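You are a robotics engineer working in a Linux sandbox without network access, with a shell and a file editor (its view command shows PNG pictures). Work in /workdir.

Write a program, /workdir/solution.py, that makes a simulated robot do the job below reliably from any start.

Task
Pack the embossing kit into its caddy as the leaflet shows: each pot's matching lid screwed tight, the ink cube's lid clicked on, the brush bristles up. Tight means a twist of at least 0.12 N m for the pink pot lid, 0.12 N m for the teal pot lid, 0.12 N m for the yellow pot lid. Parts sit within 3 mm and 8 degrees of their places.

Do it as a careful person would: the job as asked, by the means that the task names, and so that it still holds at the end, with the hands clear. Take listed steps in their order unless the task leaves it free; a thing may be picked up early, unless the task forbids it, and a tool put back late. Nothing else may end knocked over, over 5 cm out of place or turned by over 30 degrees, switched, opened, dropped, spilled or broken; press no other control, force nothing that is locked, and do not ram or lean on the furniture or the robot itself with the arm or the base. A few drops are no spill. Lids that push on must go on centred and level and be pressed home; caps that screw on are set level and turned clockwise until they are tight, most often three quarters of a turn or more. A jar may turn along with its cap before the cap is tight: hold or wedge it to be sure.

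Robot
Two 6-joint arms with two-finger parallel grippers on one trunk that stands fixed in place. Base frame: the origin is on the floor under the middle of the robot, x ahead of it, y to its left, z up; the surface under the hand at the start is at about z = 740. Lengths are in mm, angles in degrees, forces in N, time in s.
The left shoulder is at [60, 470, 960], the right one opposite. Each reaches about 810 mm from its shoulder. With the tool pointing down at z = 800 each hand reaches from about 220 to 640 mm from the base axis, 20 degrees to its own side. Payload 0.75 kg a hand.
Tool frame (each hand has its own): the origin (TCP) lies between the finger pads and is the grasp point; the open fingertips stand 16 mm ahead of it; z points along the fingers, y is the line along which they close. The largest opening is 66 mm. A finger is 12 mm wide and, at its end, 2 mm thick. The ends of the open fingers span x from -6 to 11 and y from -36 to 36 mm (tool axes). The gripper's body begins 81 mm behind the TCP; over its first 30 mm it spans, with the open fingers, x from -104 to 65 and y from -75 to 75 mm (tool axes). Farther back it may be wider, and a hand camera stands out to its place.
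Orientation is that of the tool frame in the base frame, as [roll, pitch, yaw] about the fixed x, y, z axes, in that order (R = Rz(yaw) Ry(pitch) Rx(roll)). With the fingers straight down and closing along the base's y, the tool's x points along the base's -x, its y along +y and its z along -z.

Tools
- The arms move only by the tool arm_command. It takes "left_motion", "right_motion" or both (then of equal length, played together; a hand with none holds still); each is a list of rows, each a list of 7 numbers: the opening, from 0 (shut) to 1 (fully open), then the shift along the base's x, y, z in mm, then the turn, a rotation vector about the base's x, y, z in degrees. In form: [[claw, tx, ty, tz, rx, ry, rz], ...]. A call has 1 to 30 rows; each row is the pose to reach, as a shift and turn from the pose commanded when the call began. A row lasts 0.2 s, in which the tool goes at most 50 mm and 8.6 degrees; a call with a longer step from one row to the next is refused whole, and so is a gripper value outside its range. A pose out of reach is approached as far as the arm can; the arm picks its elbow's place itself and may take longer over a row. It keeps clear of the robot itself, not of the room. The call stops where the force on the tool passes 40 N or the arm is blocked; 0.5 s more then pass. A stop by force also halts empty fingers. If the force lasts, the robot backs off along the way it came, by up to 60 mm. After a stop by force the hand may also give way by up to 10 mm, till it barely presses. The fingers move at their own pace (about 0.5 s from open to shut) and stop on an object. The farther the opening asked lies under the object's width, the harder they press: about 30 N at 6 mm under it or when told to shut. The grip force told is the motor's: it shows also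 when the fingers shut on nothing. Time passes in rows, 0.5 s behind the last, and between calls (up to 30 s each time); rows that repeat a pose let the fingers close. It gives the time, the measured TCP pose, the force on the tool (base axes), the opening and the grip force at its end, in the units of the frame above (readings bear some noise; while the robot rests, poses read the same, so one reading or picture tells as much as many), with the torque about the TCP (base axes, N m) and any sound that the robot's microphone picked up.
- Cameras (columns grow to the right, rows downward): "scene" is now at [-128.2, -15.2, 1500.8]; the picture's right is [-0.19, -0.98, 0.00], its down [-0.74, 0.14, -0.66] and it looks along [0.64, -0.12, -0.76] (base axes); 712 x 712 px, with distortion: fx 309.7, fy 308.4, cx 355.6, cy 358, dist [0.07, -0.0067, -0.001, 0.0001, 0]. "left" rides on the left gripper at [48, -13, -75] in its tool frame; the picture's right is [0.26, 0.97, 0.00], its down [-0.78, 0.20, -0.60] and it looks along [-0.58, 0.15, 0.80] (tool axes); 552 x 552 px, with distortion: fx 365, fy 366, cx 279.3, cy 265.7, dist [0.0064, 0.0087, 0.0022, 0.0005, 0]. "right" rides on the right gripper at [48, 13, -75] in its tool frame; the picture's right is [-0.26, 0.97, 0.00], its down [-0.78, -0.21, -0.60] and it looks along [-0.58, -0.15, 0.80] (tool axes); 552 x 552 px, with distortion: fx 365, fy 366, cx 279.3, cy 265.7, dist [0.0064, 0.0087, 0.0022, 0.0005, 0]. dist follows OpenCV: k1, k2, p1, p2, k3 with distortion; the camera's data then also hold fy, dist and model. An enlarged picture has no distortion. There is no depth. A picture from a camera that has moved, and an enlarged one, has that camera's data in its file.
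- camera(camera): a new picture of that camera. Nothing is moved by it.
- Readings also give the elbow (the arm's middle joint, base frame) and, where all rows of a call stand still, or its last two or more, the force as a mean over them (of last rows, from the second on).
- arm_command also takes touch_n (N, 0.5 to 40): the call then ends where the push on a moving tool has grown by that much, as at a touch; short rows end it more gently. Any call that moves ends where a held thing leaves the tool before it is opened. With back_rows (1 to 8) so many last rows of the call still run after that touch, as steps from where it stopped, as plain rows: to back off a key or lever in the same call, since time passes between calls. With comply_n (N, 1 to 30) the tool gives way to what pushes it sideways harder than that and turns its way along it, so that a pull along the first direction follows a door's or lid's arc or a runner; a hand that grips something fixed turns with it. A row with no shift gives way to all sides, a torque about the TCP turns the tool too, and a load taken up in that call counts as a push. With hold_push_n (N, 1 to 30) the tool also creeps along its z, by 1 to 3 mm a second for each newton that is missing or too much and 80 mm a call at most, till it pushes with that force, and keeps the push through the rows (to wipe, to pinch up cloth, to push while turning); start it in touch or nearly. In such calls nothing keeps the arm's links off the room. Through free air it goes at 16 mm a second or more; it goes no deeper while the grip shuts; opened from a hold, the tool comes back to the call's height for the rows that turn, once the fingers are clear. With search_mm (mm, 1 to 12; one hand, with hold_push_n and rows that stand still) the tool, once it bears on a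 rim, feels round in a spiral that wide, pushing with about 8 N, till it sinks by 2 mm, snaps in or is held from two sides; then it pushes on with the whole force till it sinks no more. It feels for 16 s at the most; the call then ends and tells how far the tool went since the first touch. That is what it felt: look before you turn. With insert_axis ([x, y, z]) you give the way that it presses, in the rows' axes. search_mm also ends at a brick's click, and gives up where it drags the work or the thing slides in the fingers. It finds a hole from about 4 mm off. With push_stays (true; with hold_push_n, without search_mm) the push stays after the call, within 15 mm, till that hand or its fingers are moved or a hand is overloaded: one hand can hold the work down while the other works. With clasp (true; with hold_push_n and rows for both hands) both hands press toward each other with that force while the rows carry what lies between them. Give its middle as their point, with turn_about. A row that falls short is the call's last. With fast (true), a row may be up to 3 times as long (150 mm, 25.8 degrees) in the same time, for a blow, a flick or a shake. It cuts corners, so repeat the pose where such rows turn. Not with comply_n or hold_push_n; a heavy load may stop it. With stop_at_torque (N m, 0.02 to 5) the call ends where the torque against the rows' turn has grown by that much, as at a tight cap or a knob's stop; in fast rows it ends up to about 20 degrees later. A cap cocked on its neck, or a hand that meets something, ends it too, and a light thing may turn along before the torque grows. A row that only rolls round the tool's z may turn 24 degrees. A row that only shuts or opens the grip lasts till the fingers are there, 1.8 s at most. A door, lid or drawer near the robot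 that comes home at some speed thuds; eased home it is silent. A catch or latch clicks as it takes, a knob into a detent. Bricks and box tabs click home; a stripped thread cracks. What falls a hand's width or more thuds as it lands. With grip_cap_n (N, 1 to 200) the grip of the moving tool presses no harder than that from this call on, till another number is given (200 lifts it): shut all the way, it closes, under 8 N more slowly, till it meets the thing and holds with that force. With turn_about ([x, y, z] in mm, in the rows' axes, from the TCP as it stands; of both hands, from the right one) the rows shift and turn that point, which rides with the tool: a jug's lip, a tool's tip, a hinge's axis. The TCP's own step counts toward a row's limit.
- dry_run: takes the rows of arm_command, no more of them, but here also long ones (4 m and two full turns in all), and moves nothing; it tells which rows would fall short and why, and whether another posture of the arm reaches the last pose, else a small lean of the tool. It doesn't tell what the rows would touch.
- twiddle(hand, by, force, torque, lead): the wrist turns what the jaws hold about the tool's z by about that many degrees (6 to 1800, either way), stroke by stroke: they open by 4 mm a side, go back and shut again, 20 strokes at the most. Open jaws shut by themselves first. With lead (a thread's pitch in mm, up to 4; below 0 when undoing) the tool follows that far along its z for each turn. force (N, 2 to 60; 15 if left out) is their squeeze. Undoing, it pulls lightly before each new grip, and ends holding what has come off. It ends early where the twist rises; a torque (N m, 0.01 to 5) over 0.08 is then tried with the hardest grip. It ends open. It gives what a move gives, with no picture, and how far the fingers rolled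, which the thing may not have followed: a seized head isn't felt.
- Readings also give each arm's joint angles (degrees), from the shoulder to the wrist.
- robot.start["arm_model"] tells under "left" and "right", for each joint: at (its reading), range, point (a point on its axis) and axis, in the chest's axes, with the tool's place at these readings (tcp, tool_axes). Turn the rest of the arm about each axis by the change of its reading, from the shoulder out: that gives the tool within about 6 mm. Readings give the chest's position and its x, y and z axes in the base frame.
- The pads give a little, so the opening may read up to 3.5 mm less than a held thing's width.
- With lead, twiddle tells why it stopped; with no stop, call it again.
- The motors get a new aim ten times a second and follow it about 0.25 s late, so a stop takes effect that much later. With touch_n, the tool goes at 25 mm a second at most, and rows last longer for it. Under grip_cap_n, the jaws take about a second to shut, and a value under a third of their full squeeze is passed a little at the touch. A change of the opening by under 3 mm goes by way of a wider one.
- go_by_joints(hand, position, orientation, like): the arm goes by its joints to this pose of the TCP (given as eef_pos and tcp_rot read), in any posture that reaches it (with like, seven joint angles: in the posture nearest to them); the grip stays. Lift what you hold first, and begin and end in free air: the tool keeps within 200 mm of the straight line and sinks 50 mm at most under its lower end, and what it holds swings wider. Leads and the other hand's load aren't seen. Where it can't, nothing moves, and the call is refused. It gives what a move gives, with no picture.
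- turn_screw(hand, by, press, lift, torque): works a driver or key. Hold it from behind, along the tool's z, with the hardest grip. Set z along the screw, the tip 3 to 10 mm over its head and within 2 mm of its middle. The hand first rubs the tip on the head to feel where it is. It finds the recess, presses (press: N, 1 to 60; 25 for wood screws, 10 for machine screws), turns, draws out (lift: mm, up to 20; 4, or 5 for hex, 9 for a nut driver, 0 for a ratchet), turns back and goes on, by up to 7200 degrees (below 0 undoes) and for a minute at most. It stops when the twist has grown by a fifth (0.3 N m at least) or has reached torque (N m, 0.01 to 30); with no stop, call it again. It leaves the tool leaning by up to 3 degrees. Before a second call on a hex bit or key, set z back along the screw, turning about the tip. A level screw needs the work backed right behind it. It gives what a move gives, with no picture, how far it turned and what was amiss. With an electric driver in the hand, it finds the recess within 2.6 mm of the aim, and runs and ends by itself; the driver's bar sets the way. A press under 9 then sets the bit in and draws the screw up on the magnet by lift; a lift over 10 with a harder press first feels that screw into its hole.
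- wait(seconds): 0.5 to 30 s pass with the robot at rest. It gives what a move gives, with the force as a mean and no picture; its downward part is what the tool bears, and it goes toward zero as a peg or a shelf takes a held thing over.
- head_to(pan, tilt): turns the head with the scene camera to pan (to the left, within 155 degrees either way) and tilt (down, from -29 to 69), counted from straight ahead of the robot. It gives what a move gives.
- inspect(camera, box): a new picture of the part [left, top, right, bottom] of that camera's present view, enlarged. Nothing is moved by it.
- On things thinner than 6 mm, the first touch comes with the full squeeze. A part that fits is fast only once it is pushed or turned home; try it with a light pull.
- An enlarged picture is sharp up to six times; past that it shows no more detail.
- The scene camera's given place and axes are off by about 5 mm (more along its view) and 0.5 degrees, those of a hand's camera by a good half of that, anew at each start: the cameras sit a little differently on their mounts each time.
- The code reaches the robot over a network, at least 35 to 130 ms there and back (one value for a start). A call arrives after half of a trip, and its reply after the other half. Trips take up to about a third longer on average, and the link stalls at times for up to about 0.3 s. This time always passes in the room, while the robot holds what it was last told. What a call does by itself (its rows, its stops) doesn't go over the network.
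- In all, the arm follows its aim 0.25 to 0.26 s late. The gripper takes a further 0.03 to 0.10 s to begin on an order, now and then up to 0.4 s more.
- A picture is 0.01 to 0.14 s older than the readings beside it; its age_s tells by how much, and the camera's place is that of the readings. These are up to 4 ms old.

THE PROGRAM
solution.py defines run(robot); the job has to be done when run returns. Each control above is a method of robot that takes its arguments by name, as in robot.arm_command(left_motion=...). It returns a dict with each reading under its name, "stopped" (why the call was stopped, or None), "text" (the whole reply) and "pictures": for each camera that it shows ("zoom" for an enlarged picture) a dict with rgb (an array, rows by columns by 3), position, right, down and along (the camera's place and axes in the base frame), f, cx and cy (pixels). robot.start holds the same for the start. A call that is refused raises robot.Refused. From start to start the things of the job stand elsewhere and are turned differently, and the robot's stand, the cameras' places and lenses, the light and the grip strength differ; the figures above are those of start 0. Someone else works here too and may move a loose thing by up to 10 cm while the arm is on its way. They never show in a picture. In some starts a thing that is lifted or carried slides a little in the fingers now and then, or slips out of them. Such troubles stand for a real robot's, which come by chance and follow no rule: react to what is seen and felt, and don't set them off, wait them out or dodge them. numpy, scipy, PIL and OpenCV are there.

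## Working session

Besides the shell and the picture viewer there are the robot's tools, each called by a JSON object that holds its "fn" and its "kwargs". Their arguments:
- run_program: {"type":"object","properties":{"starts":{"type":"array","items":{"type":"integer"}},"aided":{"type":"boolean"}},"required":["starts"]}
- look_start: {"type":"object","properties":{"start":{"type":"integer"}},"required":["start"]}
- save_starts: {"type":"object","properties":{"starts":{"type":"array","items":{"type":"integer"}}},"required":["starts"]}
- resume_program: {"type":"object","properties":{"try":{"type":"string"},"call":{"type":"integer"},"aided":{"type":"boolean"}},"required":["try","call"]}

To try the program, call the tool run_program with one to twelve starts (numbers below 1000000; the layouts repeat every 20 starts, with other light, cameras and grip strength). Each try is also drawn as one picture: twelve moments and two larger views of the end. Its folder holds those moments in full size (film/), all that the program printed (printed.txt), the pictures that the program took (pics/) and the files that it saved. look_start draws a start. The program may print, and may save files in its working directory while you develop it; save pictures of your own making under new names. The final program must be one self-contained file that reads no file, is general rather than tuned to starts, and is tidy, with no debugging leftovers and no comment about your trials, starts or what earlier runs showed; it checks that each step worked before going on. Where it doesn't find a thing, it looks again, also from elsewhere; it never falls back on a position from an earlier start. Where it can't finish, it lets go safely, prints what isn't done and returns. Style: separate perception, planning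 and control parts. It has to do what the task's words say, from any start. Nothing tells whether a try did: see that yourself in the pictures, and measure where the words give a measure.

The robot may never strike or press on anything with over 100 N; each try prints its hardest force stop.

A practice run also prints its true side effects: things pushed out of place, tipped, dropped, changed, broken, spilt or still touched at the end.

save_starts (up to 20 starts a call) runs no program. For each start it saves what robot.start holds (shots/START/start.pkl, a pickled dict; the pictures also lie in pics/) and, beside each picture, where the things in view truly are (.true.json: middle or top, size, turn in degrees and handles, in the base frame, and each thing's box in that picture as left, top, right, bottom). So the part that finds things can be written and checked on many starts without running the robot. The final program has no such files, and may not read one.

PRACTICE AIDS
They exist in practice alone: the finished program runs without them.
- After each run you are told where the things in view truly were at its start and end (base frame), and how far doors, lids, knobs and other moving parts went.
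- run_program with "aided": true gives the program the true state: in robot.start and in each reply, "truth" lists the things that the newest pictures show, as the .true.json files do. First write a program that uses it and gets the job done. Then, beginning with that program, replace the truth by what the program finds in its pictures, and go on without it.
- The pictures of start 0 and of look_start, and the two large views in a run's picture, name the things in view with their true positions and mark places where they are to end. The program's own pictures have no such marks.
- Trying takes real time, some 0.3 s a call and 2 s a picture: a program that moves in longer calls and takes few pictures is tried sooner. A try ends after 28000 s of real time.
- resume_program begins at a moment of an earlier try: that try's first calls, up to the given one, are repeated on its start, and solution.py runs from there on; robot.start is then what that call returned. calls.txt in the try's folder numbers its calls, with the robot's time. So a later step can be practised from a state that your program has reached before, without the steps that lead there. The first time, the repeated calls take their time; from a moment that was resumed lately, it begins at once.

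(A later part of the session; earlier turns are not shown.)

```bash
cd /workdir && cat src/d_views.py src/e_eyes.py
```

```text
# ---------------------------------------------------------------- perception: fitting things to pictures

BOARD_RGB, TABLE_RGB = np.array([136, 150, 152]), np.array([186, 163, 131])


class View:
    """A picture with its lens, its colours balanced, and the believed pose of its camera."""

    def __init__(self, picture, frame, gain=1.0):
        self.rgb = cv2.GaussianBlur((picture["rgb"] * gain).astype(np.float32), (0, 0), 0.8)
        self.focal = np.array([picture["f"], picture.get("fy", picture["f"])])
        self.centre = np.array([picture["cx"], picture["cy"]])
        self.dist = picture.get("dist")
        self.frame, self.gain = frame, gain
        self.tones, self.colours = np.log(self.rgb + 30), self.name_colours()

    @property
    def eye(self):
        return self.frame[:3, 3]

    def name_colours(self):
        hue, vivid, bright = cv2.split(cv2.cvtColor(self.rgb, cv2.COLOR_RGB2HSV))
        rules = [(bright < 0.5, UNSEEN),
                 ((hue > 295) & (hue < 356) & (vivid > 0.22) & (bright > 50), PINK),
                 ((hue > 160) & (hue < 205) & (vivid > 0.3) & (bright > 28), TEAL),
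                 ((hue > 35) & (hue < 70) & (vivid > np.interp(hue, [35, 42, 50], [0.68, 0.46, 0.3]))
                  & (bright > 50), YELLOW),
                 ((hue < 24) & (vivid > 0.33) & (bright > 115), RED),
                 (((hue > 350) | (hue < 25)) & (vivid > 0.33) & (bright > 30), BROWN),
                 ((bright < 50) | (bright < 90) & (vivid < 0.25), BLACK),
                 ((hue < 55) & (vivid > 0.22), WOOD),
                 ((hue > 120) & (hue < 240) & (vivid > 0.04) & (bright < 185), SLATE),
                 ((vivid < 0.22) & (bright > 170), WHITE),
                 (vivid < 0.22, GREY)]
        return np.select(*zip(*rules), OTHER).astype(np.uint8)

    def pixels(self, points):
        local = apply(inverse(self.frame), points)
        xy = np.clip(local[..., :2] / np.maximum(local[..., 2:], 1.0), -9, 9)
        if self.dist is not None:
            x, y = xy[..., 0], xy[..., 1]
            k1, k2, p1, p2, k3 = self.dist
            r2 = np.minimum(x * x + y * y, 3.0)
            radial = 1 + r2 * (k1 + r2 * (k2 + r2 * k3))
            xy = np.stack([x * radial + 2 * p1 * x * y + p2 * (r2 + 2 * x * x),
                           y * radial + 2 * p2 * x * y + p1 * (r2 + 2 * y * y)], -1)
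        return xy * self.focal + self.centre

    def scale(self, point):
        """Pixels per millimetre at a point."""
        return self.focal[0] / max(apply(inverse(self.frame), point)[2], 30)

    def moved(self, frame, shift, plane):
        """The frame moved in a plane (two columns) so that its picture shifts by so many pixels."""
        slopes = self.pixels(frame[:3, 3] + plane.T) - self.pixels(frame[:3, 3])
        return nudged(frame, plane @ np.linalg.lstsq(slopes.T, shift, rcond=None)[0])

    def tones_at(self, pixels):
        return cv2.remap(self.tones, pixels.astype(np.float32), None, cv2.INTER_LINEAR)

    def rgb_at(self, points):
        """The colours of those of the points that are in view."""
        pixels = self.pixels(points)[None].astype(np.float32)
        return cv2.remap(self.rgb, pixels, None, cv2.INTER_NEAREST)[self.colours_at(pixels) != UNSEEN]

    def colours_at(self, pixels):
        return cv2.remap(self.colours, pixels.astype(np.float32), None, cv2.INTER_NEAREST, borderValue=UNSEEN)

    def placed(self, frame):
        view = copy.copy(self)
        view.frame = frame
        return view

    def without_black(self):
        view = copy.copy(self)
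        view.colours = np.where(self.colours == BLACK, UNSEEN, self.colours).astype(np.uint8)
        return view

    def without(self, clouds, margin=1):
        """The same view with whatever lies within these clouds of points left out."""
        view = copy.copy(self)
        view.colours = self.colours.copy()
        for points in clouds:
            outline = cv2.convexHull(self.pixels(points).astype(np.int32))
            cv2.fillConvexPoly(view.colours, outline, UNSEEN)
            cv2.polylines(view.colours, [outline], True, UNSEEN, int(2 * margin))
        return view


def spread_of(shift, turn_angle):
    """Covariance of a pose from standard deviations along and about the three axes."""
    return np.diag(np.r_[np.broadcast_to(shift, 3), np.broadcast_to(turn_angle, 3)].astype(float) ** 2)


def spread_along(step):
    step = np.r_[step, np.zeros(6 - len(step))]
    return np.outer(step, step)


def fuse(frame, spread, other, other_spread):
    """Two estimates of a pose made into one."""
    trust = spread @ np.linalg.inv(spread + other_spread)
    return nudged(frame, trust @ step_between(frame, other))


def edge_pixels(view, frame, edges):
    """Where the samples fall in the picture, and their inward normals there."""
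    at = view.pixels(apply(frame, edges[:, :3]))
    along = view.pixels(apply(frame, edges[:, :3] + 0.2 * edges[:, 3:6])) - at
    inward = view.pixels(apply(frame, edges[:, :3] + 0.2 * edges[:, 6:9])) - at
    normal = unit(np.c_[-along[:, 1], along[:, 0]])
    return at, normal * np.sign(np.sum(normal * inward, 1))[:, None]


def edge_contrast(view, edges, at, normal, reach):
    """Relative rise of each sample's colour mix across the given pixels (samples x places x 2)."""
    inner, outer = at + reach * normal[:, None], at - reach * normal[:, None]
    change = view.tones_at(inner) - view.tones_at(outer)
    rise = np.maximum(change @ edges[:, 9:12, None].astype(np.float32), 0)[..., 0]
    any_change = ~edges[:, 9:12].any(1)
    rise[any_change] = np.sqrt(change[any_change] ** 2 @ BRIGHTER)
    seen = (view.colours_at(inner) != UNSEEN) & (view.colours_at(outer) != UNSEEN)
    return seen * rise, seen


def shifts_within(radius, stride):
    ticks = np.arange(-int(radius / stride), int(radius / stride) + 1) * stride
    return np.stack(np.meshgrid(ticks, ticks), -1).reshape(-1, 2)


def edge_match(view, frame, edges, shifts, stride):
    """Per shift, how well the picture's edges bear out the samples (-0.25 to 0.75)."""
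    at, normal = edge_pixels(view, frame, edges)
    rise, seen = edge_contrast(view, edges, at[:, None] + shifts, normal, stride * 0.9)
    return edges[:, 12] @ (rise ** 2 / (rise ** 2 + 0.2 ** 2) - 0.25 * seen) / edges[:, 12].sum()


def best_shifted(view, frames, edges, radius):
    """Of some poses, each shifted across the picture, the one whose edges match best."""
    stride = max(2.0, radius / 12)
    shifts = shifts_within(radius, stride)
    scores = np.array([edge_match(view, frame, edges, shifts, stride) for frame in frames])
    which, shift = np.unravel_index(np.argmax(scores), scores.shape)
    return view.moved(frames[which], shifts[shift], view.frame[:3, :2])


def edge_equations(view, frame, edges, width):
    """Per sample: how a step of the pose moves it, how far the picture's edge lies from it, and how sure that is."""
    at, normal = edge_pixels(view, frame, edges)
    offsets = np.linspace(-2.5, 2.5, 21) * width
    rise, seen = edge_contrast(view, edges, at[:, None] + offsets[:, None] * normal[:, None], normal,
                               max(1.0, width / 3))
    pull = rise ** 4 * np.exp(-0.5 * (offsets / width) ** 2)
    miss = pull @ offsets / (pull.sum(1) + 1e-12)
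    peak = pull.max(1) ** 0.5
    visible = seen[:, 6:15].all(1)
    sure = peak / (peak + 0.04 ** 2) * visible / (1 + (miss / (0.7 * width)) ** 4)
    points = apply(frame, edges[:, :3])
    slopes = np.sum((view.pixels(points[:, None] + 0.1 * np.eye(3)) - at[:, None]) * normal[:, None], 2) / 0.1
    return np.c_[slopes, np.radians(np.cross(points - frame[:3, 3], slopes))], miss, sure, visible


class Fit:
    """A pose fitted to a picture: its covariance and the share of the expected edges that were found."""

    def __init__(self, frame, spread=None, support=0.0):
        self.frame, self.spread, self.support = frame, spread, support
        self.likeness = self.shown = self.doubt = 0.0

    @property
    def quality(self):
        return (self.support + self.likeness) / 2 * min(1.0, 0.5 + self.shown) - self.doubt


def fit_edges(view, outline, frame, expected, freedom, width):
    """Move an outline onto the picture's edges, searching ever more narrowly."""
    restraint = np.linalg.inv(freedom)
    for width in [*np.geomspace(max(width, 2), 2, 2 + int(np.log2(max(width, 2)))), 2]:
        edges = outline(frame)
        if len(edges) < 12:
            return Fit(frame)
        for _ in range(4):
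            slopes, miss, sure, visible = edge_equations(view, frame, edges, width)
            weight = sure * edges[:, 12] / width ** 2
            information = slopes.T @ (slopes * weight[:, None]) + restraint
            push = slopes.T @ (weight * miss) + restraint @ step_between(frame, expected)
            frame = nudged(frame, np.linalg.solve(information, push))
    spread = np.linalg.inv(information) + spread_of(0.2, 0.15)
    return Fit(frame, spread, (sure > 0.5) @ edges[:, 12] / (visible @ edges[:, 12] + 2))


def colour_match(view, thing, frame, skin, shifts):
    """Per shift, how well the picture's colours bear out the thing (-1 to 1), and the share that is in view."""
    points = apply(frame, skin[:, :3])
    weight = np.sum(unit(view.eye - points) * (skin[:, 3:6] @ frame[:3, :3].T), 1) * (skin[:, 6] != OTHER)
    weight /= weight.sum() + 1e-9
    seen = view.colours_at(view.pixels(points)[:, None] + shifts)
    outline = view.pixels(apply(frame, thing.cage))
    around = outline[np.argmax(outline @ COMPASS.T, 0)] + COMPASS * view.scale(frame[:3, 3]) * (1 + thing.radius / 10)
    around = np.vstack([around, (around + np.roll(around, 1, 0)) / 2])
    spill = np.mean(view.colours_at(around[:, None] + shifts) == thing.colour, 0)
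    return weight @ BEARS_OUT[skin[:, 6:].astype(int), seen] - 0.7 * spill, weight @ (seen != UNSEEN)


def in_view(view, frame, rows, others):
    """The rows whose points are not hidden behind other things."""
    way = unit(view.eye - frame[:3, 3])
    reach = np.linalg.norm(rows[:, :3], axis=1).max(initial=0)
    for other in others:
        if np.linalg.norm(np.cross(other.frame[:3, 3] - frame[:3, 3], way)) < reach + other.radius:
            rows = rows[~other.blocks(apply(frame, rows[:, :3]), view.eye)]
    return rows


def fit_thing(view, thing, frame, others, leeway, freedom=spread_of(12, 12), variants=()):
    """Fit a thing that lies within some millimetres of a pose, or of variants of it, and judge the fit."""
    def outline(at):
        return in_view(view, frame, thing.edges(apply(inverse(at), view.eye)), others)

    radius, edges = leeway * view.scale(frame[:3, 3]), outline(frame)
    if len(edges) < 12:
        return Fit(frame)
    start = best_shifted(view, [frame, *variants], edges, radius)
    fit = fit_edges(view, outline, start, frame, freedom, min(radius / 2, 12))
    whole = thing.skin(apply(inverse(fit.frame), view.eye))
    skin = in_view(view, frame, whole, others)
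    if fit.spread is None or len(skin) < 5:
        return Fit(frame)
    match, shown = colour_match(view, thing, fit.frame, skin, np.zeros((1, 2)))
    fit.likeness, fit.shown = match[0] / max(shown[0], 0.1), shown[0] * len(skin) / len(whole)
    fit.spread += spread_along((fit.frame[:3, 3] - view.eye) * 0.4 / thing.breadth) + spread_of(0, 15 / thing.radius)
    return fit


def likely_poses(view, thing, spots, cell, count=8):
    """The poses in the cells round some spots at which the picture suits the thing best."""
    found = []
    for spot in spots:
        middle = spot + Z * thing.height / 4
        stride = 0.075 * cell * view.scale(middle)
        shifts = shifts_within(8.5 * stride, stride)
        if np.mean(view.colours_at(view.pixels(middle) + shifts[None]) == thing.colour) < 0.02:
            continue
        for attitude in thing.attitudes():
            frame = thing.resting(spot, attitude)
            eye = apply(inverse(frame), view.eye)
            skin = thing.skin(eye)
            match = colour_match(view, thing, frame, skin[::1 + len(skin) // 200], shifts)[0]
            if match.max() < -0.5:
                break
            if match.max() > 0:
                near = shifts[match > 0]
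                match = match[match > 0] + 2 * edge_match(view, frame, thing.edges(eye), near, stride)
                found.append((match.max(), frame, near[np.argmax(match)]))
    found.sort(key=lambda entry: -entry[0])
    poses = []
    for _, frame, shift in found[:60]:
        frame = view.moved(frame, shift, np.eye(3)[:, :2])
        if all(np.linalg.norm(step_between(frame, other)) > 25 for other in poses):
            poses.append(frame)
    return poses[:count]


# ---------------------------------------------------------------- perception: the table and what is on it

class World:
    """What is believed to be where."""

    def __init__(self):
        self.platform = Thing("robot's platform", [Solid((430, 1250), 0, 95)])
        self.platform.frame = pose([-35, 0, TABLE + 47.5])
        self.board = Thing("board", [Solid((300, 720), 8.9, 9, SLATE)], [Solid((300, 720), 0, 9)])
        self.leaflet, self.caddy = Leaflet(), Caddy()
        basket = [Solid((180, 140), 50, 75, TEAL, weight=0), Solid((292, 224), 0, 50, WHITE)]
        self.basket = Thing("basket", basket, [Solid((300, 230), 0, 50), Solid(140, 50, 115)])
        self.stand = Thing("brush stand", [Solid((48, 48), 0, 22, RED), Solid(8, 22, 50, weight=0)])
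        self.pots = [make_pot(name, colour) for name, colour in POWDERS.items()]
        self.lids = [make_lid(name, pot) for name, pot in zip(POWDERS, self.pots)]
        self.cube, self.brush = make_cube(), make_brush()
        self.cube_lid = make_cube_lid(self.cube)
        self.parts = [*self.pots, *self.lids, self.cube, self.cube_lid, self.brush]
        self.things = [self.platform, self.board, self.leaflet, self.basket, self.caddy, self.stand, *self.parts]

    def besides(self, *things):
        return [thing for thing in self.things if thing not in things and thing.frame is not None]

    def distance(self, points, *ignored, table=True):
        """From each point to the table or the nearest thing on it, up to a hand's width."""
        flat = np.reshape(points, (-1, 3))
        nearest = np.minimum(flat[:, 2] - TABLE * table, 110)
        for thing in self.besides(*ignored):
            near = np.sum((flat - thing.frame[:3, 3]) ** 2, 1) < (thing.radius + nearest) ** 2
            if near.any():
                nearest[near] = np.minimum(nearest[near], thing.distance(flat[near]))
        return nearest.reshape(np.shape(points)[:-1])

    def ground(self, points, thing):
        """The height at which a thing would rest under each point."""
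        height = np.full(np.shape(points)[:-1], TABLE)
        bases = [self.board, self.caddy] if thing in self.parts else [self.board] * (thing in (self.caddy, self.stand))
        for base in bases:
            over = np.all(np.abs(apply(inverse(base.frame), points))[..., :2] < base.hull[0].half[:2], -1)
            height[over] = base.frame[2, 3] + base.height / 2
        return height

    def move(self, thing, frame):
        """Give a thing a new pose; the caddy takes along what sits in it."""
        if thing is self.caddy:
            for part in [*filter(self.sits, self.parts)]:
                part.frame = frame @ inverse(thing.frame) @ part.frame
        thing.frame = frame

    def place_of(self, part):
        return self.caddy.frame @ pose(part.place)

    def sockets(self, thing):
        """The poses in which something holds the thing upright."""
        sockets = []
        if thing in self.parts and self.caddy.frame is not None and (not thing.under or self.sits(thing.under)):
            sockets.append(self.place_of(thing))
        if thing is self.brush and self.stand.frame is not None:
            sockets.append(self.stand.frame @ pose(Z * (thing.height / 2 - 6.5)))
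        return sockets

    def sits(self, part):
        """Whether a part is at its place, or a lid ready to be fastened there."""
        if part.frame is None or self.caddy.frame is None:
            return False
        off = inverse(part.nearest_like(self.place_of(part), part.frame)) @ part.frame
        angle = lean(off) if part.round else np.linalg.norm(turn_of(off))
        return np.hypot(*off[:2, 3]) < 3 and angle < 6 and abs(off[2, 3]) < (6.5 if part.loose else 2.5)

    def settle(self, thing, fit):
        """Correct a fit by the knowledge that the thing stands in a socket or rests on the ground."""
        play = spread_of([1, 1, 3], [2, 2, 50 if thing.round else 2])
        for socket in self.sockets(thing):
            socket = thing.nearest_like(socket, fit.frame)
            miss = step_between(fit.frame, socket)
            if miss @ np.linalg.solve(fit.spread + play, miss) < 20:
                fit.frame = fuse(fit.frame, fit.spread, socket, play)
                return fit
        sizes, axes = np.linalg.eigh(fit.spread[:3, :3])
        level = levelled(fit.frame, thing.round)
        flat = np.linalg.norm(step_between(fit.frame, level)) < np.clip(180 / thing.radius, 1.5, 6)
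        frame = level if flat else fit.frame
        steps = np.arange(-90, 90, 0.25)
        points = apply(frame, thing.cage[::3]) + steps[:, None, None] * axes[:, 2]
        gaps = np.min(points[..., 2] - self.ground(points, thing), 1)
        costs = np.where(gaps > 4, 16, gaps ** 2) + steps ** 2 / sizes[2]
        best = np.argmin(costs)
        if gaps[best] < 4:
            rest = nudged(frame, steps[best] * axes[:, 2] - gaps[best] * Z)
            fit.frame = fuse(fit.frame, fit.spread, rest, LYING_FLAT if flat else spread_of([50, 50, 2], 50))
        fit.doubt = costs[best] / 150
        return fit


LYING_FLAT = spread_of([50, 50, 0.5], [0.2, 0.2, 50])
UPRIGHT = spread_of([50, 50, 0.1], [0.05, 0.05, 20])
FOUND = 0.5         # the least quality of a fit that is believed


def levelled(frame, rolls=False):
    """The frame turned to lie flat on its lowest face, or on its side if it rolls."""
    upmost = max([*frame[:3, :3].T, *-frame[:3, :3].T], key=lambda axis: axis[2])
    if rolls and abs(frame[2, 2]) < 0.7:
        upmost = unit(Z - frame[2, 2] * frame[:3, 2])
    return nudged(frame, np.r_[0, 0, 0, np.degrees(np.cross(upmost, Z))])


def search(world, view, thing, beyond=200):
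    """Rough poses of a thing that may be anywhere in a view."""
    cell = min(1.5 * thing.radius, 130)
    spots = grid(np.arange(beyond, 850, cell), np.arange(-750, 550, cell), [TABLE])
    spots[:, 2] = world.ground(spots, thing)
    known = [apply(other.frame, other.cage) for other in world.besides(thing, world.board, world.caddy)]
    return likely_poses(view.without(known), thing, spots, cell)


def best_fit(world, view, thing, guesses, leeway):
    fits = [fit_thing(view, thing, guess, world.besides(thing, world.board), leeway)
            for guess in guesses if guess is not None]
    return max((world.settle(thing, fit) for fit in fits if fit.support),
               key=lambda fit: fit.quality + 0.06 * fit.frame[2, 2], default=Fit(None))


def find(world, view, thing):
    """The pose of a thing, where it is expected or else anywhere in the view; None if it isn't seen."""
    fit = best_fit(world, view, thing, [thing.frame, *world.sockets(thing)], 6)
    if fit.quality < FOUND + 0.2:
        other = best_fit(world, view, thing, search(world, view, thing), 3 + thing.radius / 6)
        fit = other if other.quality > fit.quality + 0.05 else fit
    return fit.frame if fit.quality > FOUND else None


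def square_around(view, points, margin=4):
    """The square part of a picture that holds these points."""
    pixels, size = view.pixels(points), len(view.rgb)
    low, high = np.clip([pixels.min(0) - margin, pixels.max(0) + margin], 0, size)
    side = int(np.clip((high - low).max(), size / 6, size))
    left, top = np.clip((low + high - side) / 2, 0, size - side).astype(int).tolist()
    return [left, top, left + side, top + side]


def stitched(tiles):
    """One picture from enlarged parts of the same camera's view."""
    focal = np.mean([tile["f"] for tile in tiles])
    corners = np.array([(np.array([[0], [len(tile["rgb"])]]) - [tile["cx"], tile["cy"]]) * focal / tile["f"]
                        for tile in tiles])
    centre = -corners[:, 0].min(0)
    width, height = (corners[:, 1].max(0) + centre).astype(int).tolist()
    rgb = np.zeros((height, width, 3), np.uint8)
    for tile, corner in zip(tiles, corners[:, 0]):
        cv2.warpAffine(np.ascontiguousarray(tile["rgb"]), np.c_[np.eye(2) * focal / tile["f"], corner + centre],
                       (width, height), rgb, borderMode=cv2.BORDER_TRANSPARENT)
    return dict(rgb=rgb, f=focal, cx=centre[0], cy=centre[1])


def balance_on_table(view):
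    """The gains with which a picture shows the table's wood in its usual colour."""
    seen = view.rgb_at(grid(range(300, 850, 10), range(-700, 550, 10), [TABLE]))
    warmth = seen @ RISING[WOOD]
    return TABLE_RGB / np.median(seen[warmth >= np.percentile(warmth, 70)], 0)


def balance_on_board(view, world):
    """The gains with which a picture shows the board in its usual colour."""
    board = world.board
    bare = in_view(view, board.frame, board.skin(Z * 1000), world.besides(board))
    seen = view.rgb_at(apply(board.frame, bare[:, :3]))
    return BOARD_RGB / np.median(seen, 0) if len(seen) > 15 else np.ones(3)


class HeadCamera:
    """Finds and follows all things from above, while the arms are out of the way."""

    def __init__(self, robot, world):
        self.robot, self.world = robot, world
        picture = robot.start["pictures"]["scene"]
        self.wide = View(picture, pose_of_camera(picture))
        self.gain = balance_on_table(self.wide)

    def picture(self, *areas):
        return stitched([self.robot.inspect(camera="scene", box=square_around(self.wide, area))["pictures"]["zoom"]
                         for area in areas])

    def view(self, picture):
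        platform = self.world.platform
        return View(picture, self.wide.frame, self.gain).without([apply(platform.frame, platform.cage)])

    def find_large(self, view, thing, beyond=0):
        """Find one of the large things, which the black arms may partly hide, beyond some distance ahead."""
        world, view = self.world, view.without_black()
        fits = [fit_thing(view, thing, guess, world.besides(thing, world.board), 30, UPRIGHT)
                for guess in search(world, view, thing, beyond)]
        best = max(fits, key=lambda fit: fit.support * fit.shown + 0.2 * fit.likeness, default=Fit(None))
        if best.support > 0.5:
            thing.frame = best.frame

    def look_round(self):
        """Find the large things, in a picture of the whole table."""
        world, picture = self.world, self.picture(grid((300, 850), (-750, 550), (TABLE, 800)))
        self.find_large(self.view(picture), world.board)
        if world.board.frame is None:
            raise Setback("the board is not to be seen")
        self.gain = self.gain * balance_on_board(self.view(picture), world)
        self.find_large(self.view(picture), world.board)
        self.level(self.look_closely())
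        view = self.view(picture)
        for thing in (world.leaflet, world.basket):
            self.find_large(view, thing, beyond=world.board.frame[0, 3] + 150)

    def look_closely(self):
        """A sharp view of the board and the table round it."""
        x, y = self.world.board.frame[:2, 3]
        return self.view(self.picture(*(grid((x - 170, x + 260), (y + at - 175, y + at + 175), [TABLE + 20])
                                        for at in (-350, 350, 0))))

    def level(self, view):
        """Correct the camera's pose so that it sees the board lie flat on the table."""
        board = self.world.board
        seen = fit_thing(view, board, board.frame, self.world.besides(board), 10).frame
        camera = nudged(view.frame, step_between(seen, levelled(seen)))
        board.frame = camera @ inverse(view.frame) @ seen
        rise = Z * (TABLE + board.height / 2 - board.frame[2, 3])
        board.frame = nudged(board.frame, rise)
        self.wide.frame = nudged(camera, rise)

    def find_caddy(self, view):
        frame = find(self.world, view.without_black(), self.world.caddy)
        if frame is None:
            raise Setback("the caddy is not to be seen")
        self.world.move(self.world.caddy, frame)

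    def survey(self):
        """Bring the poses of the caddy and the parts up to date."""
        world, view = self.world, self.look_closely()
        self.find_caddy(view)
        things = [world.stand, *world.parts[::-1]]
        for _ in range(2):
            for thing in things:
                if not any(part.under is thing and world.sits(part) for part in world.parts):
                    thing.frame = find(world, view, thing)
            things = [thing for thing in things if thing.frame is None]
```

```bash
cd /workdir && cat src/f_hand.py src/g_plan.py src/h_arm.py
```

```text
class HandCamera:
    """Measures the things near a hand, and by the caddy and the fingers where that hand truly is."""

    def __init__(self, robot, world, model):
        self.robot, self.world, self.model = robot, world, model
        self.gains, self.sightings = [], []
        self.view = self.joints = self.gap = None

    @property
    def tool(self):
        return self.model.tool(self.joints)

    def look(self, gap):
        side = self.model.side
        picture = self.robot.camera(camera=side)["pictures"][side]
        self.joints, self.gap = self.model.chain.solve(pose_of_camera(picture) @ inverse(self.model.mount)), gap
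        self.view = View(picture, self.model.camera(self.joints), np.median(self.gains, 0) if self.gains else 1)

    def clear_view(self, *clouds):
        """The last view without the fingers and without other clouds of points in the tool frame."""
        fingers = [finger_corners(self.gap, side, 70) for side in (1, -1)]
        return self.view.without([apply(self.tool, points) for points in (*fingers, *clouds)], 3)

    def measure(self, thing, load=None):
        """Bring the pose of a thing in the last view up to date."""
        world, view = self.world, self.clear_view(*([load.cage] if load else []))
        if thing is world.caddy:
            fit = fit_thing(view, thing, thing.frame, world.besides(thing, world.board), 6,
                            spread_of([5, 5, 1], [0.3, 0.3, 2]))
        else:
            fit = best_fit(world, view, thing, [thing.frame], 10)
        if fit.support < 0.5 or fit.likeness < 0:
            raise Setback(f"the {thing.name} is not where it was")
        world.move(thing, fit.frame)

    def grasp_on(self, load):
        """The tool's pose in the frame of the part that it holds, as the last view shows it."""
        view, expected = self.clear_view().placed(inverse(self.tool) @ self.view.frame), inverse(load.grasp)
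        fits = [fit_thing(view, load.part, about(PADS, Y * pivot) @ expected, [], 7, BETWEEN_FINGERS)
                for pivot in (0, -12, 12, -25, 25)]
        fit = max(fits, key=lambda fit: fit.support + 0.03 * (fit is fits[0]))
        if fit.support < 0.45:
            raise Setback(f"the {load.part.name} is not to be made out in the hand")
        return inverse(fuse(fit.frame, fit.spread, squared_up(fit.frame, load.part), BETWEEN_FINGERS))

    def calibrate(self):
        """Improve the arm's model by the fingers and the caddy in the last view; tells whether both were seen."""
        view, caddy = self.view, self.world.caddy
        edges = finger_edges(self.gap, apply(inverse(self.tool), view.eye))
        fingers = fit_edges(view, lambda _: edges, best_shifted(view, [self.tool], edges, 36), self.tool,
                            spread_of(5, 0.05), 6)
        if fingers.support < 0.5:
            return False
        self.learn(fingers.frame, fingers.spread + spread_of(0.2, 20), self.model.tool)
        rolls = [nudged(caddy.frame, np.r_[0, 0, 0, roll * view.frame[:3, 2]]) for roll in (-10, -5, 5, 10)]
        seen = fit_thing(self.clear_view(), caddy, caddy.frame, self.world.besides(caddy, self.world.board), 50,
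                         spread_of(40, 10), rolls)
        if seen.support < 0.7:
            return False
        self.learn(seen.frame, seen.spread, lambda _: caddy.frame)
        self.gains.append(view.gain * balance_on_board(self.clear_view(), self.world))
        return True

    def learn(self, seen, spread, truth):
        """Fit the model's errors to all sightings, with one more of a frame whose true pose is known."""
        model = self.model
        weights = np.linalg.inv(np.linalg.cholesky(spread))
        self.sightings.append((self.joints, inverse(self.view.frame) @ seen, weights, truth))

        def misfit(errors):
            model.errors = errors * model.ERROR_SIZES
            return np.r_[errors, self.misses().ravel()]

        misfit(least_squares(misfit, model.errors / model.ERROR_SIZES, loss="soft_l1", f_scale=3, max_nfev=40).x)
        self.view = self.view.placed(model.camera(self.joints))

    def misses(self):
        """How far each sighting is from what the model makes of it, in standard deviations."""
        return np.array([weights @ step_between(self.model.camera(q) @ seen, truth(q))
                         for q, seen, weights, truth in self.sightings])


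PADS = np.array([3.4, 0, 10])
BETWEEN_FINGERS = spread_of([6, 0.5, 6], [1, 12, 1])


def squared_up(frame, part):
    """The pose in the tool frame that a part takes when the fingers close on it."""
    across = max([*frame[:3, :2].T, *-frame[:3, :2].T], key=lambda axis: axis[1])
    if part.round:
        across = unit(Y - frame[1, 2] * frame[:3, 2])
    return nudged(frame, np.r_[-frame[1, 3] * Y, np.degrees(np.cross(across, Y))])


# ---------------------------------------------------------------- planning

# Joint ranges that keep clear of the stops, the stretched elbow and the straight wrist.
LOWEST, HIGHEST = np.array([-170, -60, 27, -100, 19, -168]), np.array([170, 68, 150, 100, 120, 168])
DOWNWARD = np.diag([-1.0, 1, -1])
MOST_TILT = 62
SLACK = 13          # how much wider than a part the fingers open
BERTH = 10          # the room that is kept on the way


class Hold(NamedTuple):
    """A way to hold a part: with which arm, and the tool's pose in the part's frame."""
    part: Part
    reach: "Reach"
    grasp: np.ndarray
    cost: float = 0.0

    @property
    def cage(self):
        return apply(inverse(self.grasp), self.part.cage)


def grasp_at(part, pitch):
    """The tool's pose in a part's frame when it holds the part at a slant."""
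    slant = np.radians(pitch)
    tip = np.array([PADS[0] + 3 * np.clip(2 * np.sin(slant), -1, 1), 0, FINGERTIP])
    pinch = tip - part.bite * np.array([np.sin(slant), 0, max(abs(np.cos(slant)), 0.75)])
    return pose(part.grip, turn(-Y * pitch) @ DOWNWARD) @ pose(-pinch)


def way_up(tool):
    """The steepest direction in which the open fingers slide off what is between them."""
    return unit(Z - tool[2, 1] * tool[:3, 1])


def raised(tool, height):
    return nudged(tool, way_up(tool) * height)


class Reach:
    """What one arm can get at, and by which way."""

    def __init__(self, world, model):
        self.world, self.model = world, model
        self.parked = model.joints(pose(model.chain.shoulder + [200, 0, 60], DOWNWARD))

    def balls(self, gap, load=None):
        """Centres and radii of balls that cover the hand, in the tool frame."""
        balls = [(*corner, 0.8 + length / 15) for length in (0, 10, 22, 35, 50, 70) for side in (1, -1)
                 for corner in finger_corners(gap, side, length)[4:]]
        balls += [(x, y, -101, 30) for x in (-15, 15) for y in (-55, 0, 55)]
        balls += [(52, self.model.mount[1, 3], -82, 24), (-82, 0, -105, 38), (-50, 0, -125, 33),
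                  (0, 0, -140, 53), (0, 0, -200, 53)]
        return np.array(balls + ([(*point, 2) for point in load.cage[::6]] if load else []))

    def room(self, tools, balls, *ignored):
        """The free distance round each ball at each pose of the tool."""
        return self.world.distance([apply(tool, balls[:, :3]) for tool in tools], *ignored) - balls[:, 3]

    def strain(self, tool):
        """How awkward a pose of the tool is for the arm; infinite if it can't be taken."""
        tilt = 180 - lean(tool)
        if tilt > MOST_TILT:
            return np.inf
        q = self.model.joints(tool)
        margins = np.minimum(q - LOWEST, HIGHEST - q)
        if margins.min() < 0:
            return np.inf
        return (tilt / 45) ** 2 + 1.5 * np.exp(-margins / [5, 2, 6, 8, 7, 8]).sum() + np.sum((q[[3, 5]] / 250) ** 2)

    def postures(self, tools, part, give):
        """The cost of each pose at a part, and that pose raised by up to so much until the hand is clear."""
        balls, rises = self.balls(part.width + SLACK), np.arange(0, give + 0.1, 0.75)
        for tool in tools:
            cost = self.strain(tool)
            if cost < np.inf:
                room = self.room([raised(tool, rise) for rise in (*rises, give + 4, 25)], balls, part)
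                clear = room[:-2].min(1) > 0
                rise = rises[np.argmax(clear)]
                cost += rise / 6 + np.exp(-room[-2:].min() / 2.5) if clear.any() else np.inf
                tool = raised(tool, rise)
            yield cost, tool

    def posture(self, hold, frame, give, near=None):
        """The cost and the tool's pose of the best way to hold a part in a pose, preferably near another."""
        options = self.postures([frame @ like @ hold.grasp for like in hold.part.likes], hold.part, give)
        if near is not None:
            options = [(cost + np.linalg.norm(step_between(near, tool)[3:]) / 15, tool) for cost, tool in options]
        return min(options, key=lambda option: option[0])

    def joints(self, tool):
        return np.clip(self.model.joints(tool), LOWEST - 3, HIGHEST + 1)

    def path(self, start, goal, gap, load=None, berth=BERTH):
        """Joint angles that lead up, across and down again, no higher than is needed."""
        ends, balls = [self.model.tool(start), self.model.tool(goal)], self.balls(gap, load)
        for level in min(end[2, 3] for end in ends) + np.arange(0, 330, 12):
            up, down = ([q, *(self.joints(raised(end, rise)) for rise in np.arange(level - end[2, 3], 0.1, -12)[::-1])]
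                        for q, end in zip((start, goal), ends))
            across = np.linspace(up[-1], down[-1], int(np.abs((down[-1] - up[-1]) / [1, 1, 2, 3, 3, 6]).max()) + 2)
            if self.room(map(self.model.tool, across), balls).min() > berth:
                return np.array([*up, *across, *down[::-1]])
        raise Setback(f"the {self.model.side} hand has no free way")

    def viewpoint(self, tool, point, gap, load=None):
        """Joint angles at which the hand, turned as in a pose, sees a point past its fingers and its load."""
        ahead, distance = (20, 110) if load else (2, 55)
        for more in range(0, 150, 10):
            q = self.joints(pose(point, tool[:3, :3]) @ pose([-ahead, 0, -distance - more]))
            if self.room([self.model.tool(q)], self.balls(gap, load)).min() > BERTH + 4:
                return q
        raise Setback(f"the {self.model.side} hand has no place to look from")

    def lookouts(self, point, distance):
        """Joint angles from which the camera sees a point, each as unlike those before it as can be."""
        aiming = pose(-Z * distance, turn(-X * 14)) @ inverse(self.model.mount)
        tools = [pose(point, turn(Z * bearing) @ turn(Y * slant) @ DOWNWARD @ turn(Z * roll)) @ aiming
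                 for bearing, slant, roll in grid(range(0, 360, 30), (5, 25, 45), range(0, 360, 30))]
        tools = sorted((tool for tool in tools if self.strain(tool) < 2), key=self.strain)
        rooms = self.room(tools, self.balls(OPENING)).min(1) if tools else []
        options = np.array([self.joints(tool) for tool, room in zip(tools, rooms) if room > 45])
        unlike = np.full(len(options), np.inf)
        for _ in options:
            q = options[np.argmax(unlike)]
            unlike = np.minimum(unlike, np.linalg.norm((options - q) * [2, 2, 1, 1, 1, 0.6], axis=1))
            yield q

    def strokes(self, lid):
        """Per slant of the hand: the merit, first pose and angle of its longest clockwise turn of a lid."""
        for pitch in (0, -10, 10, -20, 20, 30, 40, 50):
            tools = [lid.frame @ pose(rotation=turn(-Z * yaw)) @ grasp_at(lid, pitch) for yaw in range(0, 360, 5)]
            free = np.array([cost < np.inf for cost, _ in self.postures(tools, lid, 0)])
            joints = np.array([self.model.joints(tool) for tool in tools])
            steps = np.roll(joints, -1, 0) - joints
            # The shoulder must not rise in a stroke: its friction would upset the pressure on the lid.
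            smooth = free & np.roll(free, -1) & (np.abs(steps).max(1) < 15) & (steps[:, 1] > -0.15)
            runs = [np.argmin(np.roll(smooth, -first)) for first in range(len(tools))]
            angle = 5 * max(runs) - 10
            spare = max(angle - 240, 0) // 10
            if angle >= 15:
                yield min(angle, 100) - 1.2 * abs(pitch), tools[(np.argmax(runs) + 1 + spare) % 72], min(angle, 240)


TAKING, LEAVING = 3, 6      # how far above its best height a part may be gripped, and let go


def all_holds(part, reaches):
    return [Hold(part, reach, grasp_at(part, pitch), min(((pitch - part.pitch) / (25 if part.pitch else 90)) ** 2, 3))
            for reach in reaches for pitch in range(-180, 180, 10)]


def usable(holds, frame, give):
    """Those holds that also work with the part in this pose, the cheapest first."""
    holds = [hold._replace(cost=hold.cost + hold.reach.posture(hold, frame, give)[0]) for hold in holds]
    return sorted((hold for hold in holds if hold.cost < np.inf), key=lambda hold: hold.cost)


def free_spots(world, part, reaches, count):
    """Bare spots of the board that lie well for some arms."""
    spots = apply(world.board.frame, grid(range(-110, 111, 20), range(-320, 321, 20), [world.board.height / 2]))
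    room = world.distance(spots + Z * 10, world.board, part, table=False)
    span = np.array([np.linalg.norm((spots - reach.model.chain.shoulder)[:, :2], axis=1) for reach in reaches])
    merit = np.where(room > part.radius + 12, room - np.abs(span - 480).max(0) / 3, -np.inf)
    for _ in range(count):
        best = spots[np.argmax(merit)]
        if merit.max() > -np.inf:
            yield best
        merit[np.linalg.norm(spots - best, axis=1) < 50] = -np.inf


def route(world, reaches, holds, direct=True):
    """The best of some holds, and where to set the part down on its way; None if it goes straight to its place."""
    part, place = holds[0].part, world.place_of(holds[0].part)
    moves = [(hold.cost, hold, None) for hold in usable(holds, place, LEAVING)[:1] if direct]
    if moves and moves[0][0] < 4:
        return moves[0][1:]
    onward = usable(all_holds(part, reaches), place, LEAVING)
    spots = [*free_spots(world, part, [holds[0].reach, onward[0].reach], 5)] if onward else []
    upright = [part.resting(spot, turn(Z * yaw)) for spot in spots for yaw in range(0, 1 if part.round else 90, 30)]
    lying = [part.resting(spot, turn(Z * yaw) @ turn(Y * 90)) for spot in spots[:3] for yaw in range(0, 360, 30)]
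    if part is world.brush:
        upright = world.sockets(part)[1:]
    for rests in (upright, lying):
        for rest in rests:
            for arrival in usable(holds, rest, LEAVING)[:1]:
                moves += [(arrival.cost + hold.cost + 2, arrival, rest) for hold in usable(onward, rest, TAKING)[:1]]
        if moves:
            return min(moves, key=lambda move: move[0])[1:]
        onward += [hold for rest in upright[:2] for hold in usable(all_holds(part, reaches), rest, LEAVING)]
    raise Setback(f"the {part.name} can't be brought to its place")


# ---------------------------------------------------------------- control: one arm

STIFFNESS = np.array([43, 265, 227, 78, 37, 10.4])          # of the joints' servos, N m per radian
WRIST, SHOULDER_AND_WRIST = [3, 4, 5], [1, 3, 4, 5]


class Arm:
    """Moves one arm along joint paths, allowing for the lag of its soft joints."""

    def __init__(self, robot, side):
        self.robot, self.side, self.reply = robot, side, robot.start
        self.model = ArmModel(robot.start, side)
        self.opening = OPENING
        self.command, self.anchored = self.joints, False
        self.heard = ""

    def reading(self, name):
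        return np.array(self.reply[f"{self.side}_{name}"])

    @property
    def joints(self):
        return self.model.chain.solve(pose_read(self.reply, self.side))

    @property
    def tool(self):
        return self.model.tool(self.joints)

    @property
    def gap(self):
        return float(self.reading("finger_gap"))

    def lag(self, q, way):
        """By how much the command leads each joint while that moves the given way, or rests."""
        reach = np.linalg.norm((self.model.chain.links(q)[1][3] - self.model.chain.shoulder)[:2])
        up = np.array([0.1, -0.45, -0.1, 0.08, 0.05, 0.1])
        down = np.array([-0.1, -0.0044 * reach, -0.65, -0.08, -0.05, -0.1])
        return (up + down + np.sign(way) * (up - down)) / 2

    def yielding(self, q, point):
        """By how much the command leads each joint per newton with which a point of the tool presses down."""
        return np.degrees(-np.degrees(self.model.chain.slopes(q, point)[2]) / 1000 / STIFFNESS)

    def anchor(self):
        """Make the commanded pose known again, by commanding the present one outright."""
        self.command, self.anchored = self.joints + self.lag(self.joints, 0), True
        goal = self.model.chain.forward(self.command)
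        self.reply = self.robot.go_by_joints(
            hand=self.side, position=goal[:3, 3].tolist(), like=self.reading("joint angles").tolist(),
            orientation=Rotation.from_matrix(goal[:3, :3]).as_euler("xyz", degrees=True).tolist())

    def send(self, steps):
        rows = [[min(self.opening / OPENING, 1.0), *map(float, step)] for step in steps]
        self.reply = self.robot.arm_command(**{f"{self.side}_motion": rows})
        self.heard += " ".join(line for line in self.reply["text"].splitlines() if line.startswith("heard"))

    def play(self, commands, rest=1):
        """Command these joint angles one after the other."""
        aims = [self.model.chain.forward(self.command)]
        for command in commands:
            step = step_between(aims[-1], self.model.chain.forward(command))
            count = int(max(np.linalg.norm(step[:3]) / 48, np.linalg.norm(step[3:]) / 8.3)) + 1
            aims += [nudged(aims[-1], step * (i + 1) / count) for i in range(count)]
        aims += aims[-1:] * rest
        for first in range(0, len(aims) - 1, 30):
            self.send([step_between(aims[first], aim) for aim in aims[first + 1:first + 31]])
            if self.reply["stopped"] or "out of reach" in self.reply["text"]:
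                self.command, self.anchored = self.joints, False
                raise Setback(self.reply["stopped"] or f"the {self.side} arm fell short")
        self.command = commands[-1]

    def follow(self, path, rest=1):
        """Move along joint angles."""
        start = last = self.joints
        resting = np.abs(path - start).max(0) < 0.01
        lag, commands = np.where(resting, self.lag(start, 0), self.command - start), []
        for q in path:
            way = q - last
            moving, wanted = np.abs(way) > 0.05, self.lag(q, way)
            lag = np.where(moving & ((np.abs(q - start) > 1.5) | ((wanted - lag) * way > 0)), wanted, lag)
            last = np.where(moving, q, last)
            commands.append(q + lag)
        self.play(commands, rest)

    def travel(self, path):
        """Move along joint angles at an even pace, easing in and out, and come to rest."""
        tools = [self.model.tool(q) for q in path]
        steps = np.array([step_between(a, b) for a, b in zip(tools, tools[1:])])
        rows = np.maximum(np.linalg.norm(steps[:, :3], axis=1) / 22, np.linalg.norm(steps[:, 3:], axis=1) / 5)
        rows = np.r_[0, np.cumsum(rows + 1e-6)]
        marks = rows[-1] * np.sin(np.linspace(0, np.pi / 2, int(rows[-1]) + 5)[1:]) ** 2
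        self.follow(np.array([np.interp(marks, rows, angles) for angles in path.T]).T, rest=2)

    def glide(self, point, shift, pace, joints=SHOULDER_AND_WRIST, facing=None):
        """Shift a point of the tool a short way, leaving the joints that stick most at rest."""
        start = self.joints
        goal = self.model.joints_for_shift(start, point, shift, joints, facing)
        self.follow(np.linspace(start, goal, int(np.linalg.norm(shift) / pace) + 2)[1:])

    def miss(self, goal, point):
        """How far a point of the tool is beside the line through its goal, and how far above that goal."""
        miss = apply(self.tool, point) - apply(goal, point)
        height = miss @ way_up(goal)
        return miss - height * way_up(goal), height

    def home_in(self, goal, point, tolerance):
        """Bring a point of the tool onto the line through its goal, with the wrist alone."""
        way, swing = way_up(goal), goal[:3, 2]
        for tolerance in np.geomspace(tolerance, 2, 8):
            aside = self.miss(goal, point)[0]
            if np.linalg.norm(aside) < tolerance:
                return
            self.glide(point, way * (aside @ swing) / (way @ swing) - aside, 10, WRIST, goal)
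        raise Setback(f"the {self.side} hand does not get to its place")

    def lower(self, goal, point, height=0.0):
        """Let a point of the tool gently down to some height above its goal; tells at which height it ends."""
        softness = -self.model.chain.slopes(self.joints, point)[2] @ self.yielding(self.joints, point)
        (aside, now), stalls = self.miss(goal, point), 0
        while now > height + 0.7 and stalls < 2:
            step, before = min(np.clip(3.5 * softness, 2.5, 5), now - height), now
            self.glide(point, -aside - step * way_up(goal), 4, facing=goal)
            aside, now = self.miss(goal, point)
            stalls = stalls + 1 if before - now < 0.2 * step + 0.2 else 0
        return now

    def grip(self, opening):
        self.opening = opening
        self.play([self.command], rest=4)

    def press(self, point, force, path=()):
        """Press down with a point of the tool by leading the soft joints, perhaps along joint angles."""
        path = [self.joints, *path]
        commands = [q + self.lag(q, path[-1] - path[0] + 1.5) + force * self.yielding(q, point) for q in path]
        self.play([(self.command + commands[0]) / 2, *commands], rest=2)

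    def relax(self):
        """Stop pressing, and stay."""
        self.follow([self.joints])

    def rub(self, goal, point, radius):
        """Lead a point of the tool round its goal while pressing lightly, so that a load finds its way in."""
        start, aside = self.joints, self.miss(goal, point)[0]
        shifts = [np.r_[radius * bearing, 0] - aside for bearing in (*COMPASS, COMPASS[0], np.zeros(2))]
        self.press(point, 3, [self.model.joints_for_shift(start, point, shift, WRIST, goal) for shift in shifts])
```

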